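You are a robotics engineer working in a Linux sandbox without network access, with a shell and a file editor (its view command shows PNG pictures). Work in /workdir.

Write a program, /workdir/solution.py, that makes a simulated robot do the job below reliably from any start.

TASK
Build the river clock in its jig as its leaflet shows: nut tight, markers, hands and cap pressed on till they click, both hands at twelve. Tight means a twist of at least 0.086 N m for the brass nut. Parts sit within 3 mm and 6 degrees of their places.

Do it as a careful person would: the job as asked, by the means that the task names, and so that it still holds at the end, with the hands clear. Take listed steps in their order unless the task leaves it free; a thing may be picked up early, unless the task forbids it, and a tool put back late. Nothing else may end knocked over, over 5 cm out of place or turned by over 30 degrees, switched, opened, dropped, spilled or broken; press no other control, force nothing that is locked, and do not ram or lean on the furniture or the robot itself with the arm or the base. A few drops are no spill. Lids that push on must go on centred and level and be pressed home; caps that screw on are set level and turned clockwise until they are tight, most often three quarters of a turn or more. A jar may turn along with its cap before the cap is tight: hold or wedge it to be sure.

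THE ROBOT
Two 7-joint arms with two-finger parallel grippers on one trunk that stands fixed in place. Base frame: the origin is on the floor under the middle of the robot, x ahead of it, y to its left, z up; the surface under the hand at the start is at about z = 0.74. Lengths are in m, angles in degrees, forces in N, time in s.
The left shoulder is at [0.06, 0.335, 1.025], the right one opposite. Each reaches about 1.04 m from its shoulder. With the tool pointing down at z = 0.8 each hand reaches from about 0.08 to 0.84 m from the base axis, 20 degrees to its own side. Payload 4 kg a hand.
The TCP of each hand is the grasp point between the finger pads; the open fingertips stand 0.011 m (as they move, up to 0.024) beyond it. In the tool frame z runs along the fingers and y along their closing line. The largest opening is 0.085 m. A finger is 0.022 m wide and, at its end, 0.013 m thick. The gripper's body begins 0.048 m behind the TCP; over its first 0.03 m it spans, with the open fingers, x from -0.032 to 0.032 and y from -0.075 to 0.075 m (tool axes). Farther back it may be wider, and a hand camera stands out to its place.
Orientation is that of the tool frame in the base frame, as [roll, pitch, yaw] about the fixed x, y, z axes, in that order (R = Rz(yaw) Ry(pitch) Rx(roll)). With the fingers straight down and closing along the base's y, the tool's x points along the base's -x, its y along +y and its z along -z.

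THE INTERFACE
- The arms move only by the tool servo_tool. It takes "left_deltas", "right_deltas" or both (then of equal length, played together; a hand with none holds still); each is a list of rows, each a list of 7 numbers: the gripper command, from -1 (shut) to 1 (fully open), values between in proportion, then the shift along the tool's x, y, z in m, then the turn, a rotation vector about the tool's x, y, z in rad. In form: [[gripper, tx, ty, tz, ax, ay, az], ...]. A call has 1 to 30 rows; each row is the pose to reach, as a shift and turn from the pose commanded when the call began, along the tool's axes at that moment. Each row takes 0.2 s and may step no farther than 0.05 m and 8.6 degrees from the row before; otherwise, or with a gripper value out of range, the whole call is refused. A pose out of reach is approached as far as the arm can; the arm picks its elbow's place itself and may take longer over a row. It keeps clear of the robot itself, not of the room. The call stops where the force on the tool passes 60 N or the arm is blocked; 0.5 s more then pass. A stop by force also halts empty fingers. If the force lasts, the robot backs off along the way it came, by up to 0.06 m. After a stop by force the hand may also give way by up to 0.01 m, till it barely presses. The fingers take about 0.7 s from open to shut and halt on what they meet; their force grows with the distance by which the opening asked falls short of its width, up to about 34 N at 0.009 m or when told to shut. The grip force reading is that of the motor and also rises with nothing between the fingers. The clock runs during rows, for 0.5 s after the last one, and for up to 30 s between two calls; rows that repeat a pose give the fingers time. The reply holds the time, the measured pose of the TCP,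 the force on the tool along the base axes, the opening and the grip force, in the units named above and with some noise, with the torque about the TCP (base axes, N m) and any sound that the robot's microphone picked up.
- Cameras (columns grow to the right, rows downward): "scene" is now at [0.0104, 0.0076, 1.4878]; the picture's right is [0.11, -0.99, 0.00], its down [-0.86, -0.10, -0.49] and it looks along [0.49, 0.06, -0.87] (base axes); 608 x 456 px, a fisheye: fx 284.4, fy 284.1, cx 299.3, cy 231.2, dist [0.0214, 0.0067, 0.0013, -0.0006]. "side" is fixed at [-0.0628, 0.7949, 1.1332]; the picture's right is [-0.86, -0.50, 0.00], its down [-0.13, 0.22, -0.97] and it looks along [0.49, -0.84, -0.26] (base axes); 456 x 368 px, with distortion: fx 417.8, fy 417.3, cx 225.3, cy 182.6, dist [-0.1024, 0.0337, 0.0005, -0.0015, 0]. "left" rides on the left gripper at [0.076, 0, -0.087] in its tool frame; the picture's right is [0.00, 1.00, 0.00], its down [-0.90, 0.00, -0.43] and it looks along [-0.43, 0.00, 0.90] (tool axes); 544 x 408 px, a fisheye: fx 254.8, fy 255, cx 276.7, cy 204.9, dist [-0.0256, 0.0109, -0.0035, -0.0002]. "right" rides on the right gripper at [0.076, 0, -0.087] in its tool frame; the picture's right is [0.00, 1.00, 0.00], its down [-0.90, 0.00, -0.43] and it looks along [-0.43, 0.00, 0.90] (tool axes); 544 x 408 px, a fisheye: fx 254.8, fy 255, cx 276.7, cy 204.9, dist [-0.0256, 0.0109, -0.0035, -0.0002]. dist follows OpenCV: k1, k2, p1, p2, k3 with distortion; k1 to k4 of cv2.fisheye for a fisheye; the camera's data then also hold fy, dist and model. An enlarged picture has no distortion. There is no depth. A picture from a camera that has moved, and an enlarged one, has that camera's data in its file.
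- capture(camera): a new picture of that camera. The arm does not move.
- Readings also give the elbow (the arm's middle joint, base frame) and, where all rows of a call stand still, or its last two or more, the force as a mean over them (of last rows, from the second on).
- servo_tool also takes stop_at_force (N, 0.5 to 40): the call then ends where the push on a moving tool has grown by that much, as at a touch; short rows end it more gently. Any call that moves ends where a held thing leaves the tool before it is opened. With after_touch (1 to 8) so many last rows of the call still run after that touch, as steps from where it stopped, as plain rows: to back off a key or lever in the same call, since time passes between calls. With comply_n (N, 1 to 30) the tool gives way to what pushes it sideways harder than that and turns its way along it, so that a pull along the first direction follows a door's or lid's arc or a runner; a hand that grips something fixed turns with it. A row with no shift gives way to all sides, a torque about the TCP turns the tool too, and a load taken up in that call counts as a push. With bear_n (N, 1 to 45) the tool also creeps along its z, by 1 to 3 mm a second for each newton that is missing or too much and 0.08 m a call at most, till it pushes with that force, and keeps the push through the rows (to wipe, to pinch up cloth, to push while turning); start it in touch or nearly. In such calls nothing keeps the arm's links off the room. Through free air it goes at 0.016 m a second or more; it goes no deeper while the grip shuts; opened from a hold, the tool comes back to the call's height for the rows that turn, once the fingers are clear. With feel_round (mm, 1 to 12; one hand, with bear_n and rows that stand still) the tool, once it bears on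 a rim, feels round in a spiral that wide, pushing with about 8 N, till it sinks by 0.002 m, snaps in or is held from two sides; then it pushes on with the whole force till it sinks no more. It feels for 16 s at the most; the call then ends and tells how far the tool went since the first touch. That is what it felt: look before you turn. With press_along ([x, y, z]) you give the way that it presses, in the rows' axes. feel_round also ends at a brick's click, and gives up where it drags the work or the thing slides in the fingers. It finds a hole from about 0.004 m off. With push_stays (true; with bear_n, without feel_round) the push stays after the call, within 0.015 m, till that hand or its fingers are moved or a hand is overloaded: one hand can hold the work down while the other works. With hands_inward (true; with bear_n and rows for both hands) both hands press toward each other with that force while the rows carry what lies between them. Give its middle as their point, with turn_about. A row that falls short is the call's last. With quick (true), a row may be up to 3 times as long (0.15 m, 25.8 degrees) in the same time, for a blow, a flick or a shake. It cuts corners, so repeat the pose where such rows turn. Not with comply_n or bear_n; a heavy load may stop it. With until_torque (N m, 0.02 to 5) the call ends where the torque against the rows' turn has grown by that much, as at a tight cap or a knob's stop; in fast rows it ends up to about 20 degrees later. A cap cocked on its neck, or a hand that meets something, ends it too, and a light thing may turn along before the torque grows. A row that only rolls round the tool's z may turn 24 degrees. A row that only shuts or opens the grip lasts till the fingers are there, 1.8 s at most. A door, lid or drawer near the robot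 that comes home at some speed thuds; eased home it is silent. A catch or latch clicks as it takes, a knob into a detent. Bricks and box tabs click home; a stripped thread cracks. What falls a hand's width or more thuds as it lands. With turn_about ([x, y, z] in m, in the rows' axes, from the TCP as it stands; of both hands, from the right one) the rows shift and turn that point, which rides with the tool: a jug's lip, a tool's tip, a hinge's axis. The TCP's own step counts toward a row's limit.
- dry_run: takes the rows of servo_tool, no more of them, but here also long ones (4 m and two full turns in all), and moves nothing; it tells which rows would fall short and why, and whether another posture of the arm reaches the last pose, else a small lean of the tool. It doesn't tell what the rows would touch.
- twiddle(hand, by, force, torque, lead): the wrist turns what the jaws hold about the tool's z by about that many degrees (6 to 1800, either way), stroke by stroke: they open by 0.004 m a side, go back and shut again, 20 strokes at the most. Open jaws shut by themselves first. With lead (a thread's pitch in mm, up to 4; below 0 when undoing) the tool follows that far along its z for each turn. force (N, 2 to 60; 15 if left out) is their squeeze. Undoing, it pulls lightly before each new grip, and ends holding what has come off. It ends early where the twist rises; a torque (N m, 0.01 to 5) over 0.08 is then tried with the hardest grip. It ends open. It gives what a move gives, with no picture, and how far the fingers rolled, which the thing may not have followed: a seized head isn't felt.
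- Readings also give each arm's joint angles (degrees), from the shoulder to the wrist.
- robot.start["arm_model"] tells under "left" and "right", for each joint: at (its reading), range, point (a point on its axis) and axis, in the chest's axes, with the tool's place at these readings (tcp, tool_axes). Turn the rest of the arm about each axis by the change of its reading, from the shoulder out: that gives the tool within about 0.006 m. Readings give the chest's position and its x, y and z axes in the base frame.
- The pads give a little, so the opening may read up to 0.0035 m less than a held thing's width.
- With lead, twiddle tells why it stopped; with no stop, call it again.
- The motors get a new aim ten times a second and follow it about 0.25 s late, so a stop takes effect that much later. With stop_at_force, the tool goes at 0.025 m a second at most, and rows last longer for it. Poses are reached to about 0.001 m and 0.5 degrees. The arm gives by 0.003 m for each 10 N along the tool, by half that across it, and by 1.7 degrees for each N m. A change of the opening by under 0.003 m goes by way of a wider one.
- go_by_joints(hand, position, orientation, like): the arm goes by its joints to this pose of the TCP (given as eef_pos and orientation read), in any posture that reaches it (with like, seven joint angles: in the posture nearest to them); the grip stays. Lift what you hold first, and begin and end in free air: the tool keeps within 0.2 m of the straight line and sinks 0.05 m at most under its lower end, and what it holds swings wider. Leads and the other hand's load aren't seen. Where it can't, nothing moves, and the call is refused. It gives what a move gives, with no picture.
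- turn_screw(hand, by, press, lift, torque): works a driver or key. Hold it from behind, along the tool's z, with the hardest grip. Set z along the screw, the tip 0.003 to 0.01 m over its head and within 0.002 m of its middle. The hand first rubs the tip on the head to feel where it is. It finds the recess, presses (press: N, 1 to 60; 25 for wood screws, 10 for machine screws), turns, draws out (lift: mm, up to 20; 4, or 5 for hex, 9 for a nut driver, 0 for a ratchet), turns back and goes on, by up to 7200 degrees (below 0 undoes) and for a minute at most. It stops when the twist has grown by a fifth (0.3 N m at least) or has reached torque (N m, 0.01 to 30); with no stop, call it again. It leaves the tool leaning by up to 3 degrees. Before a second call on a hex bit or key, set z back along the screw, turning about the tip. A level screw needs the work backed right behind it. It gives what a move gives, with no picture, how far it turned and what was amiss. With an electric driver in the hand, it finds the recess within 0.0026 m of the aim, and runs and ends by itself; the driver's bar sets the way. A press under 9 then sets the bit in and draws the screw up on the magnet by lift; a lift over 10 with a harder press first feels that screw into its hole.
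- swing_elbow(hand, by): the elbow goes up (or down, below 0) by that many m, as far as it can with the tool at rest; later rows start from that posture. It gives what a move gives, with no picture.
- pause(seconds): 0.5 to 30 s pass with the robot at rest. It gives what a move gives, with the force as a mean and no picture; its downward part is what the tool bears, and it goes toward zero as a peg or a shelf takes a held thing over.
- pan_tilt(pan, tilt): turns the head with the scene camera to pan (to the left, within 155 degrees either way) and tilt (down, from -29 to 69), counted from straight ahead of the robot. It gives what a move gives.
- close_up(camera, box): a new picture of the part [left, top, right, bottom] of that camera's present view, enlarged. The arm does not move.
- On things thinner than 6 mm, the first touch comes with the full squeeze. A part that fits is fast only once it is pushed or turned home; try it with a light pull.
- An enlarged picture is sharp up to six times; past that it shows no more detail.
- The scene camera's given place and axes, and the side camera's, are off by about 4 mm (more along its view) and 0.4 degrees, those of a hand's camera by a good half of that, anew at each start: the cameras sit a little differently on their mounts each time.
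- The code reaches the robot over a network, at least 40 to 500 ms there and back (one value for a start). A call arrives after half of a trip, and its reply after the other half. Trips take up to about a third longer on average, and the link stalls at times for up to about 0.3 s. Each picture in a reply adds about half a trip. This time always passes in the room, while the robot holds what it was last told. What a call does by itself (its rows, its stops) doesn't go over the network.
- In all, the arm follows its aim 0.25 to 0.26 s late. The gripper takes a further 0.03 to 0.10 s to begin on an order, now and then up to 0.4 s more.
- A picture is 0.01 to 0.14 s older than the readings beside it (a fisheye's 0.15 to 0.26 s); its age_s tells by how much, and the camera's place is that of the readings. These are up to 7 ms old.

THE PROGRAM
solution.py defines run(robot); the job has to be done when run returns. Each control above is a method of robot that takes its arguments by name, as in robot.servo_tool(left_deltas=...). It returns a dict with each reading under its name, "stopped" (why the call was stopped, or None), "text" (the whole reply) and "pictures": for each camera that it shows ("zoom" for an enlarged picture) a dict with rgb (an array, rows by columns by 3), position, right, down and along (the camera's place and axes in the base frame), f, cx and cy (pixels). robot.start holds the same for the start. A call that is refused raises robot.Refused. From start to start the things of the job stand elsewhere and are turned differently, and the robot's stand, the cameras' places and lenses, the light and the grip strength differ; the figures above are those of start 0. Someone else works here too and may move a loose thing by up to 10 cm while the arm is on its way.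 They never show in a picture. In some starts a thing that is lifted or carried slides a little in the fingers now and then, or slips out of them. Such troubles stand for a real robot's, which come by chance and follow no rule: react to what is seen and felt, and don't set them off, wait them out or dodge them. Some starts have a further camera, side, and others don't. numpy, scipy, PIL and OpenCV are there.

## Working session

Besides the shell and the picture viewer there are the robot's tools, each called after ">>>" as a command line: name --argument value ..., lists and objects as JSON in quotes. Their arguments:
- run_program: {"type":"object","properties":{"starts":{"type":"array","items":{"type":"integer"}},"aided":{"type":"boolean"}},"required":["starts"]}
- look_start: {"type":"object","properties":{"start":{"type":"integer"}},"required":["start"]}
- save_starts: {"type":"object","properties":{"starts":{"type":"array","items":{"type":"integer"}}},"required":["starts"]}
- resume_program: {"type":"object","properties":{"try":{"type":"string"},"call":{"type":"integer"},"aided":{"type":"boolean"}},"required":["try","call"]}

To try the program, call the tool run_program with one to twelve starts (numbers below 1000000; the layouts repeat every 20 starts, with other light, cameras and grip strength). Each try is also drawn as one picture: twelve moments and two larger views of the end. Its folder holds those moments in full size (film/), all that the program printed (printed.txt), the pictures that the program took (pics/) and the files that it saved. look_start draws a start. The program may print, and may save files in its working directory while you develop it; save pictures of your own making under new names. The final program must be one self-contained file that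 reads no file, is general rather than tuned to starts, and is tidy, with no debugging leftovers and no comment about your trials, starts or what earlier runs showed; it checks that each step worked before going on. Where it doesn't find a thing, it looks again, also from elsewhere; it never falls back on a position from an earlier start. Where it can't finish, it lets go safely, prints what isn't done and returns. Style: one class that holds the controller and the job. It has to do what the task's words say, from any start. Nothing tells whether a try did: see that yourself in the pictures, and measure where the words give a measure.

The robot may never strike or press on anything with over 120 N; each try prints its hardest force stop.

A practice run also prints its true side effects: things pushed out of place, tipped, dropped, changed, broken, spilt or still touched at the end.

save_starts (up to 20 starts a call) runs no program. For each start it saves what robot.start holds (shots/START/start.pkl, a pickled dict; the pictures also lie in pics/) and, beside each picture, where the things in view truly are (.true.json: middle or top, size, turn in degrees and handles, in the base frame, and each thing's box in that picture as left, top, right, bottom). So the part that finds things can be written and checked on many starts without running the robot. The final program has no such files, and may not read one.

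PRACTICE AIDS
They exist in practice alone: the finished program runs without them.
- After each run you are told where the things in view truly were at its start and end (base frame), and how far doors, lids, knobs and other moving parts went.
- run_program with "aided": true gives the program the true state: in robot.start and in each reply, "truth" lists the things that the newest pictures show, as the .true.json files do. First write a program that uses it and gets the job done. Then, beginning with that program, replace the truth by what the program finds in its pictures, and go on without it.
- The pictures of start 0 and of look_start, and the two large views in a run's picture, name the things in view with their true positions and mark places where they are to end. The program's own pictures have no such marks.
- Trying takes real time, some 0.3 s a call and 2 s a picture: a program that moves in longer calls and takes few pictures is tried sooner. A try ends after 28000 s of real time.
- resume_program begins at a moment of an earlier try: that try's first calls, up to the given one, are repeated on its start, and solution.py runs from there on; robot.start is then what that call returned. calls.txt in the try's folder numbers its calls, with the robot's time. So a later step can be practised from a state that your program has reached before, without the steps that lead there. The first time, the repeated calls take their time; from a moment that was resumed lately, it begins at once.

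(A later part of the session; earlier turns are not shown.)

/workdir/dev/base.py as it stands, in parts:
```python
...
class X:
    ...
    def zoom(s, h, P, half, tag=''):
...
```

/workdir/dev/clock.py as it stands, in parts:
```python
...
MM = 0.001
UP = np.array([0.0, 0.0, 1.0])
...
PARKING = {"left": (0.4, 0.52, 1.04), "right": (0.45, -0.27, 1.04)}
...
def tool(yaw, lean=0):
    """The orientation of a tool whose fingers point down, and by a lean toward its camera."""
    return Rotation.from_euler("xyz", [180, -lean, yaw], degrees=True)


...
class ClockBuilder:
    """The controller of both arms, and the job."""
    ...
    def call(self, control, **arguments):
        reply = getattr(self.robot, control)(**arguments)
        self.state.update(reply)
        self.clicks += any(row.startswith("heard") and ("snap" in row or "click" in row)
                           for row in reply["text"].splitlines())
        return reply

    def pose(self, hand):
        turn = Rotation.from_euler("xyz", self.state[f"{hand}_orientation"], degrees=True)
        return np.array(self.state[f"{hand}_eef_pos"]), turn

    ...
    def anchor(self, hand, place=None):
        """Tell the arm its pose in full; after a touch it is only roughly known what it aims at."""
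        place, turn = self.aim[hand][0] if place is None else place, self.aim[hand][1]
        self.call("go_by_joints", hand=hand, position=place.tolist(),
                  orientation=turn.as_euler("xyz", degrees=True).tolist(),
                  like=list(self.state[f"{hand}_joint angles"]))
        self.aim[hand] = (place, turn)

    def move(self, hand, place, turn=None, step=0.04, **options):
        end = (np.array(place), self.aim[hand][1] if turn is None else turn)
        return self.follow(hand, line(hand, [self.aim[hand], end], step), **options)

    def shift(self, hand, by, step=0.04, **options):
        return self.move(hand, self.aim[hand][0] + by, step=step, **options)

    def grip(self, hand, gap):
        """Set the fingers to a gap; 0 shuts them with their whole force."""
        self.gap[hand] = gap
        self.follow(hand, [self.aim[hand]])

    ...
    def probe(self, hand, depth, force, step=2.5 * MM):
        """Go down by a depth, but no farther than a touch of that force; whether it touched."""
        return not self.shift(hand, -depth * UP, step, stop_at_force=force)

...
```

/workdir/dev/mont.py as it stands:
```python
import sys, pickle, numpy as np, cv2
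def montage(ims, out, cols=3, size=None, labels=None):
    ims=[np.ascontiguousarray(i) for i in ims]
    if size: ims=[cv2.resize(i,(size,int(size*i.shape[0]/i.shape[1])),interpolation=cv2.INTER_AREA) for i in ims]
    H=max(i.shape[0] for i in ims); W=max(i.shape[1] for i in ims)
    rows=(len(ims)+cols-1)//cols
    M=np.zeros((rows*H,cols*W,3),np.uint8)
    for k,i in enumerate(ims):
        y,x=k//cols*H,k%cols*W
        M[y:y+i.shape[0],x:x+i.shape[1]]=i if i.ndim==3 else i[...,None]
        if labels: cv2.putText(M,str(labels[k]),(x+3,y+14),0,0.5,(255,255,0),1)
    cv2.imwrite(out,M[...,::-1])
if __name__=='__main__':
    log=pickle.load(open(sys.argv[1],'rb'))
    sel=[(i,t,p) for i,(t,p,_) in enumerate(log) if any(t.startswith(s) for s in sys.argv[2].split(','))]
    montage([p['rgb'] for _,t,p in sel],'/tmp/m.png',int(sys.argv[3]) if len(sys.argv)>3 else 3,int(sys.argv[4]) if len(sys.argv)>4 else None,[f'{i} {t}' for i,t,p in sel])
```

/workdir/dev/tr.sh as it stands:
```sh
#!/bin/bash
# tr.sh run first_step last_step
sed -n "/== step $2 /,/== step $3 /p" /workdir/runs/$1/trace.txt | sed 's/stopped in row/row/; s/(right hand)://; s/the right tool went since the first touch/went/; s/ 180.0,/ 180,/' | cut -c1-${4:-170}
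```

>>> run_program --starts '[4]' --aided true

```text
start 4: the program ran to its end; ended at 378 s after 196 calls; force stops 0; side effects: none; picture: runs/040_start4/film.png
truly, at the start (base frame, m): clock movement middle [0.38, 0.289, 0.772], turned -98.0 degrees; river dial middle [0.546, 0.268, 0.799], turned -111.0 degrees; rubber washer middle [0.614, -0.104, 0.757], turned -89.0 degrees; steel washer middle [0.55, -0.104, 0.757], turned -89.0 degrees; brass hour marker middle [0.375, -0.071, 0.755], turned -98.0 degrees; maple hour marker middle [0.37, -0.108, 0.755], turned -98.0 degrees; maple hour marker middle [0.364, -0.146, 0.755], turned -98.0 degrees; brass hour marker middle [0.358, -0.183, 0.755], turned -98.0 degrees; maple hour marker middle [0.353, -0.221, 0.755], turned -98.0 degrees; maple hour marker middle [0.347, -0.259, 0.755], turned -98.0 degrees; brass hour marker middle [0.417, -0.077, 0.755], turned -98.0 degrees; maple hour marker middle [0.411, -0.114, 0.755], turned -98.0 degrees; maple hour marker middle [0.406, -0.152, 0.755], turned -98.0 degrees; brass hour marker middle [0.4, -0.189, 0.755], turned -98.0 degrees; maple hour marker middle [0.394, -0.227, 0.755], turned -98.0 degrees; maple hour marker middle [0.389, -0.265, 0.755], turned -98.0 degrees
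truly, at the end (base frame, m): clock movement middle [0.465, 0.07, 0.821], turned -90.0 degrees; river dial middle [0.47, 0.07, 0.817], turned -90.0 degrees; rubber washer middle [0.465, 0.069, 0.806], turned -112.0 degrees; steel washer middle [0.501, 0.008, 0.827], turned -115.0 degrees; brass hour marker middle [0.375, -0.071, 0.755], turned -98.0 degrees; maple hour marker middle [0.37, -0.108, 0.755], turned -98.0 degrees; maple hour marker middle [0.364, -0.146, 0.755], turned -98.0 degrees; brass hour marker middle [0.358, -0.183, 0.755], turned -98.0 degrees; maple hour marker middle [0.353, -0.221, 0.755], turned -98.0 degrees; maple hour marker middle [0.347, -0.259, 0.755], turned -98.0 degrees; brass hour marker middle [0.417, -0.077, 0.755], turned -98.0 degrees; maple hour marker middle [0.411, -0.114, 0.755], turned -98.0 degrees; maple hour marker middle [0.406, -0.152, 0.755], turned -98.0 degrees; brass hour marker middle [0.4, -0.189, 0.755], turned -98.0 degrees; maple hour marker middle [0.394, -0.227, 0.755], turned -98.0 degrees; maple hour marker middle [0.389, -0.265, 0.755], turned -98.0 degrees
rubber washer: forced drop
rubber washer: the fingers met something on their way down
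steel washer: forced drop
steel washer: the fingers missed it
steel washer: the fingers missed it
steel washer: the fingers missed it
Not done: steel washer, nut, dial check, marker 12, marker 3, marker 6, marker 9, marker 4, marker 5, marker 7, marker 8, marker 10, marker 11, marker 1, marker 2, dial check, hour hand, minute hand, cap
t 378.0 calls 196
```

```bash
cd /workdir; dev/tr.sh 040_start4 3 4 150 | sed -n '8,34p'; dev/tr.sh 040_start4 6 7 150 | sed -n '14,48p'
```

```text
50 t87.9 settle<bring r [462.9 70.3 883.8] 179.9,0.0,90.1 F[0.1 0.3 -0.4] op27.0
    FIT#13 see<offer score 0.36 at [463.0 67.8 866.4] yaw 90.0 d [0.1 -2.4 0.0] 0.0
    DROP at [465.1 72.3 874.4]
52 t90.3 lower<set_washer r [464.5 72.0 876.2] 179.9,0.0,90.1 F[-0.5 -0.2 -1.3] op35.4
53 t91.8 rise<lower r [465.2 71.1 895.6] 179.9,0.0,90.1 F[0.3 -0.1 -0.4] op35.4
55 t94.0 grip<lower r [466.0 72.6 894.4] 179.9,0.1,90.1 F[0.3 -0.9 -0.8] op0.1
!!  rubber washer RuntimeError('forced drop')
56 t95.4 rise<park r [465.3 70.1 914.9] 179.9,0.0,90.1 F[1.0 -0.2 -0.2] op29.9
58 t99.7 park<head_views r [450.5 -269.2 1039.3] 179.9,0.1,90.1 F[0.0 0.6 -0.1] op29.9
    CHANGES
    CHANGES [485.6 67.0]
    CHANGES
62 t106.5 settle<travel r [467.8 -61.4 915.0] 180.2,0.0,150.1 F[0.8 -0.3 1.0] op29.9
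64 t109.4 settle<travel r [401.9 -174.2 914.8] 180.3,0.0,150.1 F[0.3 0.3 0.0] op29.9
    TUMBLED#0 RUBBER ev 142 score 0.31 guess [451.4 63.0 809.0] at [479.3 66.9 797.3] yaw 203 tilt 42 TRUE [464.0 70.0 806.0] -117.0 0
    PLAN cost 277 yaw 143 lean 30 later 54 tips [480.3 66.2 799.5] plain False ground 0.794
66 t123.1 travel<pick_up r [517.4 39.7 914.4] 180.2,-0.1,142.8 F[0.2 0.3 0.1] op38.8
67 t124.5 lean<travel r [516.5 39.5 915.0] 180,-15.0,142.9 F[-0.5 -0.4 1.0] op38.8
68 t125.9 lean<travel r [517.5 38.6 916.2] 179.7,-30.0,143.1 F[-0.8 -0.1 0.3] op38.8
69 t127.9 settle<travel r [518.3 36.7 882.1] 179.7,-30.0,143.1 F[0.5 -0.8 0.1] op38.8
70 t131.0 pick_up<retrieve r [495.4 55.0 831.7] 179.7,-30.0,143.1 F[0.0 0.1 -0.3] op38.8
71 t132.8 pick_up<retrieve r [493.4 55.6 826.3] 179.8,-30.0,143.1 F[-0.7 -0.9 -0.2] op39.0 row 6  touch
72 t134.9 pick_up<retrieve r [517.4 40.2 878.9] 179.7,-30.0,143.1 F[0.2 1.2 0.1] op38.9
!!  rubber washer RuntimeError('the fingers met something on their way down')
73 t136.3 rise<travel r [517.8 38.1 914.9] 179.8,-29.9,143.0 F[-1.0 -0.3 0.7] op38.9
75 t138.5 lean<travel r [516.9 38.4 914.9] 180.1,-14.9,142.8 F[0.3 -0.2 0.6] op38.9
76 t139.8 lean<travel r [517.0 38.5 914.9] 179.9,0.2,142.9 F[-0.3 0.2 0.0] op38.9
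157 t303.8 park<head_views r [448.8 -271.1 1040.7] 179.8,0.0,89.7 F[1.0 0.5 0.0] op29.9
    CHANGES
    CHANGES [547.5 5.5]
    CHANGES [548.0 5.5]
161 t310.1 settle<travel r [444.4 -71.3 914.8] 179.9,0.1,89.8 F[0.3 -0.5 -0.5] op29.9
163 t313.0 settle<travel r [574.2 -70.6 912.7] 179.8,0.1,89.7 F[-0.2 0.5 0.1] op29.9
    TUMBLED#2 STEEL ev 105 score 0.31 guess [494.0 6.1 830.0] at [495.2 7.5 827.6] yaw 180 tilt 6 TRUE [495.0 7.0 827.0] -116.0 0
    PLAN cost 0 yaw 90 lean -0 later -0 tips [495.2 7.5 826.0] plain True ground 0.826
165 t317.6 settle<travel r [495.5 7.6 879.9] 180,0.2,90.1 F[0.1 -0.2 -0.8] op34.0
    FIT#35 see<grasp score 0.57 at [494.2 7.8 826.0] yaw 90.0 d [-1.0 0.3 0.0] 0.0
167 t320.8 settle<grasp r [494.8 8.4 848.9] 180,0.2,90.1 F[-0.3 0.1 1.7] op34.0 row 6  touch
168 t321.7 pinch<grasp r [494.9 8.5 848.8] 180,0.1,90.1 F[-0.1 -0.3 2.3] op34.0
169 t323.1 grip<take r [495.6 8.4 850.4] 179.9,-0.2,90.0 F[-2.0 0.2 6.7] op0.1
170 t324.6 grip<take r [495.3 8.2 850.2] 180.1,0.0,90.0 F[-0.5 0.4 -0.7] op34.0
!!  steel washer RuntimeError('the fingers missed it')
171 t326.5 rise<travel r [492.6 7.9 914.4] 180.1,0.0,90.0 F[0.1 0.7 0.8] op34.0
173 t331.0 settle<travel r [535.6 -74.0 914.1] 179.8,-0.1,149.9 F[0.0 0.2 -0.5] op30.0
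175 t334.0 settle<travel r [601.9 39.8 913.6] 179.8,-0.1,149.9 F[-0.7 0.3 -0.2] op30.0
    TUMBLED#3 STEEL ev 183 score 0.54 guess [495.2 7.5 827.6] at [495.9 8.1 826.2] yaw 315 tilt 6 TRUE [496.0 7.0 827.0] -117.0 0
    PLAN cost 2 yaw 45 lean -0 later -0 tips [495.9 8.1 826.0] plain True ground 0.826
177 t341.1 settle<travel r [496.2 8.3 883.5] 179.9,-0.2,45.0 F[-0.7 0.3 0.4] op34.0
    FIT#36 see<grasp score 0.52 at [495.4 7.7 826.0] yaw 45.0 d [-0.5 -0.5 0.0] 0.0
179 t344.3 settle<grasp r [494.9 8.1 849.3] 180,-0.1,45.0 F[-0.7 -0.3 0.8] op34.0 row 6  touch
180 t345.2 pinch<grasp r [493.6 7.0 850.4] 180,-0.2,45.0 F[-0.8 -1.0 1.4] op34.0
181 t346.4 grip<take r [495.6 9.4 851.8] 180,-0.4,45.2 F[-0.5 0.6 7.8] op0.2
182 t348.1 grip<take r [495.5 9.7 851.7] 180,-0.4,45.2 F[-0.3 -0.3 -0.5] op34.1
!!  steel washer RuntimeError('the fingers missed it')
183 t350.1 rise<travel r [496.5 8.3 915.3] 180,-0.4,45.2 F[0.2 -0.4 0.0] op34.1
185 t353.5 settle<travel r [454.6 -74.3 915.9] 180.1,-0.2,29.7 F[-0.9 0.1 -0.1] op29.7
187 t356.4 settle<travel r [389.6 39.0 915.1] 180.1,-0.1,29.7 F[0.1 0.2 0.6] op29.7
    TUMBLED#4 STEEL ev 200 score 0.59 guess [495.9 8.1 826.2] at [498.3 5.6 826.0] yaw 214 tilt 6 TRUE [498.0 6.0 827.0] -116.0 0
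    PLAN cost 1 yaw 124 lean -0 later -0 tips [498.3 5.6 826.0] plain True ground 0.826
189 t363.9 settle<travel r [497.4 6.1 920.6] 179.9,0.2,123.8 F[0.6 1.0 -0.4] op34.1
190 t366.9 pick_up<retrieve r [497.8 4.9 862.5] 179.9,0.2,123.8 F[-0.2 -0.1 1.2] op34.1
191 t369.2 pick_up<retrieve r [498.3 5.9 850.0] 179.9,0.2,123.8 F[-0.7 -0.1 3.3] op34.1
```

```bash
cd /workdir; python3 dev/cases.py 040_start4 0 3; dev/tr.sh 040_start4 3 4 150 | sed -n '35,50p' | cut -c1-140; tail -32 runs/040_start4/calls.txt | head -20; tail -8 runs/040_start4/trace.txt | cut -c1-130; cat dev/base.py | head -70
```

```text
77 t145.1 settle<travel r [463.3 -57.8 915.2] 179.8,0.2,30.0 F[1.2 -0.8 -0.3] op29.8
79 t148.0 settle<travel r [529.6 -170.3 915.5] 179.8,0.2,30.0 F[-0.5 -0.2 0.4] op29.8
    TUMBLED#1 RUBBER ev 156 score 0.39 guess [479.3 66.9 797.3] at [465.6 70.5 806.0] yaw -4 tilt 0 TRUE [464.0 70.0 806.0] -117.0 0
    PLAN cost 0 yaw 86 lean -0 later 0 tips [465.6 70.5 805.0] plain True ground 0.805
81 t153.7 settle<travel r [466.0 71.2 860.8] 180,0.0,85.8 F[-0.1 0.5 0.1] op38.8
    FIT#14 see<grasp score 0.31 at [463.5 70.8 805.0] yaw 86.0 d [-2.1 0.3 0.0] 0.0
83 t156.7 settle<grasp r [463.0 70.9 827.3] 180,0.0,85.8 F[-0.4 0.8 0.7] op38.8 row 6  touch
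84 t157.5 pinch<grasp r [464.0 70.8 828.0] 179.9,0.0,85.8 F[0.6 -1.6 2.6] op39.2
85 t158.8 grip<take r [463.0 72.1 829.5] 179.8,-0.1,85.9 F[0.5 1.0 3.7] op25.9
86 t160.4 rise<bring r [464.2 72.2 891.7] 179.8,-0.1,85.9 F[-0.5 0.0 -0.5] op25.9
88 t163.2 settle<bring r [464.7 70.8 889.0] 179.9,-0.1,89.7 F[0.2 1.0 0.1] op25.9
    FIT#15 see<offer score 0.39 at [464.7 69.4 864.5] yaw 90.0 d [0.0 -0.1 0.0] 0.0
90 t164.9 lower<set_washer r [465.0 71.5 882.0] 179.9,-0.1,89.7 F[-0.4 0.7 0.3] op25.9
91 t168.6 bear<lower r [465.7 71.5 862.4] 179.9,-0.1,89.7 F[0.0 0.1 -0.7] op25.9
93 t173.1 bear<lower r [464.5 70.8 843.3] 179.9,-0.1,89.7 F[0.3 0.6 -0.7] op25.9
95 t177.7 bear<lower r [465.0 71.7 828.7] 179.9,-0.1,89.7 F[0.6 -2.1 4.1] op25.9
165 317.6 s servo_tool
166 317.8 s close_up
167 320.8 s servo_tool
168 321.7 s servo_tool
169 323.1 s servo_tool
170 324.6 s servo_tool
171 326.5 s servo_tool
172 327.3 s go_by_joints
173 331.0 s servo_tool
174 331.3 s close_up
175 334.0 s servo_tool
176 334.2 s close_up
177 341.1 s servo_tool
178 341.2 s close_up
179 344.3 s servo_tool
180 345.2 s servo_tool
181 346.4 s servo_tool
182 348.1 s servo_tool
183 350.1 s servo_tool
184 351.0 s go_by_joints
192 t370.0 pinch<pick_up r [498.5 6.0 849.9] 179.9,0.1,124.0 F[-2.4 -1.2 5.2] op34.1
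193 t371.5 grip<take r [498.7 6.1 851.1] 179.9,0.1,124.0 F[-2.0 -0.2 9.5] op0.1
194 t373.4 grip<take r [498.6 6.1 851.0] 180.0,0.1,124.0 F[0.9 0.1 0.3] op34.1
195 t375.6 pick_up<retrieve r [497.9 6.9 918.7] 179.9,0.1,124.0 F[-0.7 0.6 0.9] op34.1
!!  steel washer RuntimeError('the fingers missed it')
== step 7 clearing the right hand after call 195
196 t378.0 park<clear_away r [451.3 -269.2 1041.5] 180.1,-0.2,89.9 F[0.7 0.1 -0.2] op34.1
== step 8 clearing the left hand after call 196
import numpy as np, pickle
from scipy.spatial.transform import Rotation as Rot

DOWN = Rot.from_euler('xyz', [180, 0, 180], degrees=True)
def rz(a): return Rot.from_euler('z', a, degrees=True)
def ry(a): return Rot.from_euler('y', a, degrees=True)
def rx(a): return Rot.from_euler('x', a, degrees=True)

def proj(p, X):
    d = np.asarray(X, float) - p['position']
    x, y, z = d @ p['right'], d @ p['down'], d @ p['along']
    if p.get('model') == 'fisheye':
        r = np.hypot(x, y) + 1e-12; th = np.arctan2(r, z); k = p['dist']
        td = th * (1 + k[0]*th**2 + k[1]*th**4 + k[2]*th**6 + k[3]*th**8)
        return np.stack([p['cx'] + p['f']*td*x/r, p['cy'] + p['fy']*td*y/r], -1)
    return np.stack([p['cx'] + p['f']*x/z, p['cy'] + p['f']*y/z], -1)

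class X:
    def __init__(s, robot):
        s.r = robot; s.st = dict(robot.start); s.cmd = {}; s.g = {}
        if 'left_eef_pos' not in s.st: print(robot.start.get('text')); s.st.update(robot.pause(seconds=0.5))
        s.cams = dict(robot.start.get('pictures', {}))
        for h in ('left', 'right'): s.cams[h] = dict(f=254.8, fy=255., cx=276.7, cy=204.9, dist=np.array([-0.0256, 0.0109, -0.0035, -0.0002]), model='fisheye', rgb=np.zeros((408, 544, 3)))
        for h in ('left', 'right'):
            s.sync(h); s.g[h] = 1.0 if s.st[h+'_opening'] > 0.08 else -1.0
        s.log = []; s.q = False
    def pose(s, h):
        return np.array(s.st[h+'_eef_pos']), Rot.from_euler('xyz', s.st[h+'_orientation'], degrees=True)
    def sync(s, h): s.cmd[h] = s.pose(h)
    def brief(s, h, r, tag=''):
        extra = [l for l in r['text'].split('\n') if not l.startswith(('t:', 'left_', 'right_', 'chest', 'head', 'left joints', 'right joints'))]
        print(tag, 't', r.get('t'), s.st[h+'_eef_pos'], s.st[h+'_orientation'], 'F', s.st[h+'_ft_force'], 'M', s.st[h+'_moment'], 'op', s.st[h+'_opening'], s.st[h+'_grasp_force'], *(['q', s.st[h+'_joint angles']] if s.q else []), [e[:400] for e in extra])
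    def call(s, h, name, tag='', **kw):
        r = getattr(s.r, name)(**kw); s.st.update({k: v for k, v in r.items() if k != 'pictures'}); s.brief(h, r, tag or name); return r
    def move(s, h, pos=None, R=None, g=None, step=0.035, astep=0.12, hold=0, tag='', **kw):
        p0, R0 = s.cmd[h]
        pos = p0 if pos is None else np.array(pos, float); R = R0 if R is None else R
        if g is not None: s.g[h] = g
        d = R0.inv().apply(pos-p0); rv = (R0.inv()*R).as_rotvec()
        n = int(max(np.linalg.norm(d)/step, np.linalg.norm(rv)/astep))+1
        if n + hold > 30:
            s.move(h, (p0+pos)/2, R0*Rot.from_rotvec(rv/2), None, step, astep, 0, tag, **kw)
            return s.move(h, pos, R, None, step, astep, hold, tag, **kw)
        rows = [[s.g[h], *(d*(i+1)/n), *(rv*(i+1)/n)] for i in range(n)]
        rows += [rows[-1]]*hold
        r = s.call(h, 'servo_tool', tag or 'move', **{h+'_deltas': [list(map(float, x)) for x in rows]}, **kw)
        s.cmd[h] = (pos, R)
        if r['stopped'] and "row's line" in r['stopped'] and np.linalg.norm(pos-p0) > 1e-4:
            u = (pos-p0)/np.linalg.norm(pos-p0); s.cmd[h] = (p0+u*((s.pose(h)[0]-p0)@u), R)
        elif r['stopped'] or 'out of reach' in r['text'] or 'bear_n' in kw or 'comply_n' in kw: s.sync(h)
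        return r
    def cam_now(s, h):
        p, R = s.pose(h); c = dict(s.cams[h])
        c['position'] = p + R.apply([0.076, 0, -0.087])
        c['right'], c['down'], c['along'] = R.apply([[0, 1, 0], [-0.9026, 0, -0.4305], [-0.4305, 0, 0.9026]])
        return c
    def zoom(s, h, P, half, tag=''):
        c = s.cam_now(h) if h in ('left', 'right') else s.cams[h]
        u, v = proj(c, P); w = max(half/np.linalg.norm(np.array(P)-c['position'])*c['f'], 30)
        H, W = c['rgb'].shape[:2]
        box = [int(max(0, u-w)), int(max(0, v-w)), int(min(W, u+w)), int(min(H, v+w))]
        r = s.r.close_up(camera=h, box=box); p = r['pictures']['zoom']
        pass
        s.log.append((tag, p, {k: v for k, v in s.st.items() if k not in ('truth', 'text', 'pictures')}))
        return p
    def cap(s, h, tag=''):
        r = s.r.capture(camera=h); p = r['pictures'][h]
        s.log.append((tag, p, {k: v for k, v in s.st.items() if k not in ('truth', 'text', 'pictures')}))
        return p
    def look(s, h, P, dist, yaw, tilt, tag='', **kw):
```

View /tmp/m.png

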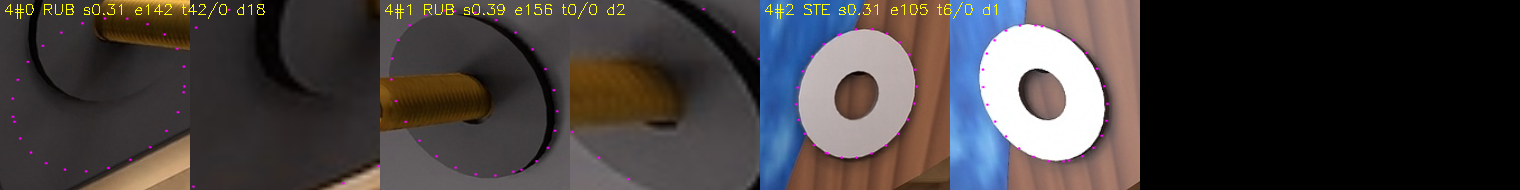

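```bash
cd /workdir; cat > /tmp/t.py <<'E'

def run(robot):
    b=ClockBuilder.__new__(ClockBuilder); b.robot=robot; b.state=dict(robot.start); b.state.update(robot.pause(seconds=0.5)); b.clicks=0
    b.aim={h:b.pose(h) for h in PARKING}; b.gap={'right':0.034,'left':0.085}; b.taken_from={}
    def show(tag): s=b.state; print(tag, np.round(np.array(s['right_eef_pos'])*1000,1), s['right_ft_force'], round(s['right_opening']*1000,1), s['right_grasp_force'])
    def close(gaps,**o):
        rows=b.rows('right',[b.aim['right']]*len(gaps))
        for r,g in zip(rows['right_deltas'],gaps): r[0]=2*g/0.085-1
        r=b.call('servo_tool',**rows,**o); b.gap['right']=gaps[-1]; show(f'close {gaps[-1]} {r["stopped"]}')
    P=np.array([0.4955,0.0075,0.858])
    for end,press in ((0.020,1.5),(0.018,3),(0.016,4)):
        b.gap['right']=0.031; b.move('right',P,tool(45)); b.anchor('right'); b.probe('right',0.014,4,2*MM); show('touch')
        b.shift('right',-press*MM*UP); show('press')
        close(list(np.linspace(0.027,end,12))+[end]*3)
        b.shift('right',0.015*UP,2*MM); show('lift')
        robot.close_up(camera='right',box=[200,200,350,350])
        b.grip('right',0); show('full')
        robot.close_up(camera='right',box=[200,200,350,350])
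        b.probe('right',0.02,3,2*MM); b.grip('right',0.031)
E
cat dev/clock.py /tmp/t.py > solution.py
```

```text
(no output)
```

>>> resume_program --try "040_start4" --call 178 --aided true

```text
start 4: the program ran to its end; ended at 397 s after 34 calls; force stops 0; side effects: none; picture: runs/041_start4/film.png
truly, at the start (base frame, m): clock movement middle [0.38, 0.289, 0.772], turned -98.0 degrees; river dial middle [0.546, 0.268, 0.799], turned -111.0 degrees; rubber washer middle [0.614, -0.104, 0.757], turned -89.0 degrees; steel washer middle [0.55, -0.104, 0.757], turned -89.0 degrees; brass hour marker middle [0.375, -0.071, 0.755], turned -98.0 degrees; maple hour marker middle [0.37, -0.108, 0.755], turned -98.0 degrees; maple hour marker middle [0.364, -0.146, 0.755], turned -98.0 degrees; brass hour marker middle [0.358, -0.183, 0.755], turned -98.0 degrees; maple hour marker middle [0.353, -0.221, 0.755], turned -98.0 degrees; maple hour marker middle [0.347, -0.259, 0.755], turned -98.0 degrees; brass hour marker middle [0.417, -0.077, 0.755], turned -98.0 degrees; maple hour marker middle [0.411, -0.114, 0.755], turned -98.0 degrees; maple hour marker middle [0.406, -0.152, 0.755], turned -98.0 degrees; brass hour marker middle [0.4, -0.189, 0.755], turned -98.0 degrees; maple hour marker middle [0.394, -0.227, 0.755], turned -98.0 degrees; maple hour marker middle [0.389, -0.265, 0.755], turned -98.0 degrees
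truly, at the end (base frame, m): clock movement middle [0.465, 0.07, 0.821], turned -90.0 degrees; river dial middle [0.47, 0.07, 0.817], turned -90.0 degrees; rubber washer middle [0.465, 0.069, 0.806], turned -107.0 degrees; steel washer middle [0.496, 0.008, 0.837], turned -135.0 degrees; brass hour marker middle [0.375, -0.071, 0.755], turned -98.0 degrees; maple hour marker middle [0.37, -0.108, 0.755], turned -98.0 degrees; maple hour marker middle [0.364, -0.146, 0.755], turned -98.0 degrees; brass hour marker middle [0.358, -0.183, 0.755], turned -98.0 degrees; maple hour marker middle [0.353, -0.221, 0.755], turned -98.0 degrees; maple hour marker middle [0.347, -0.259, 0.755], turned -98.0 degrees; brass hour marker middle [0.417, -0.077, 0.755], turned -98.0 degrees; maple hour marker middle [0.411, -0.114, 0.755], turned -98.0 degrees; maple hour marker middle [0.406, -0.152, 0.755], turned -98.0 degrees; brass hour marker middle [0.4, -0.189, 0.755], turned -98.0 degrees; maple hour marker middle [0.394, -0.227, 0.755], turned -98.0 degrees; maple hour marker middle [0.389, -0.265, 0.755], turned -98.0 degrees
touch [495.4   8.1 849.5] [-0.7, 0.6, 1.3] 30.6 0.3
press [495.4   8.2 849.5] [-0.2, -1.3, 2.2] 30.6 0.2
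close 0.02 None [494.5   8.7 852. ] [-1.1, -0.3, 6.3] 19.9 0.0
lift [495.5   7.6 862.8] [0.6, -0.3, 0.1] 19.9 0.0
full [495.4   7.5 862.4] [-0.1, 0.0, -0.4] 0.0 22.5
touch [494.2   7.1 848.3] [0.3, -0.2, 0.5] 30.8 0.1
press [494.7   7.3 848.2] [-2.6, -1.1, 5.7] 31.1 0.7
close 0.018 None [494.7   9.8 850.5] [-1.9, 1.1, 6.5] 17.7 0.1
lift [497.    8.9 860.6] [0.1, -0.5, -0.3] 17.7 0.1
full [497.2   8.5 861. ] [-0.3, 0.7, 1.6] 2.0 23.4
touch [495.9   8.  849.5] [0.4, -0.5, 0.7] 30.7 0.1
press [496.    8.  849.4] [-1.3, 0.1, 6.2] 30.7 0.0
close 0.016 None [497.3   5.9 851. ] [0.6, 0.5, 7.7] 14.5 0.3
lift [495.6   7.9 859. ] [-0.6, 0.5, -0.2] 16.0 0.0
full [495.5   7.9 858.8] [-0.4, 0.1, 0.1] 2.1 22.9
```

```bash
cd /workdir; ls runs/041_start4/pics/*zoom.png | tail -6; python3 - <<'E'
import glob,cv2,numpy as np
fs=sorted(glob.glob('/workdir/runs/041_start4/pics/*zoom.png'))[-6:]
ims=[cv2.resize(cv2.imread(f),(400,400)) for f in fs]
cv2.imwrite('/tmp/m.png',np.concatenate([np.concatenate(ims[0::2],1),np.concatenate(ims[1::2],1)]))
E
```

```text
runs/041_start4/pics/220_zoom.png
runs/041_start4/pics/222_zoom.png
runs/041_start4/pics/232_zoom.png
runs/041_start4/pics/234_zoom.png
runs/041_start4/pics/244_zoom.png
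runs/041_start4/pics/246_zoom.png
```

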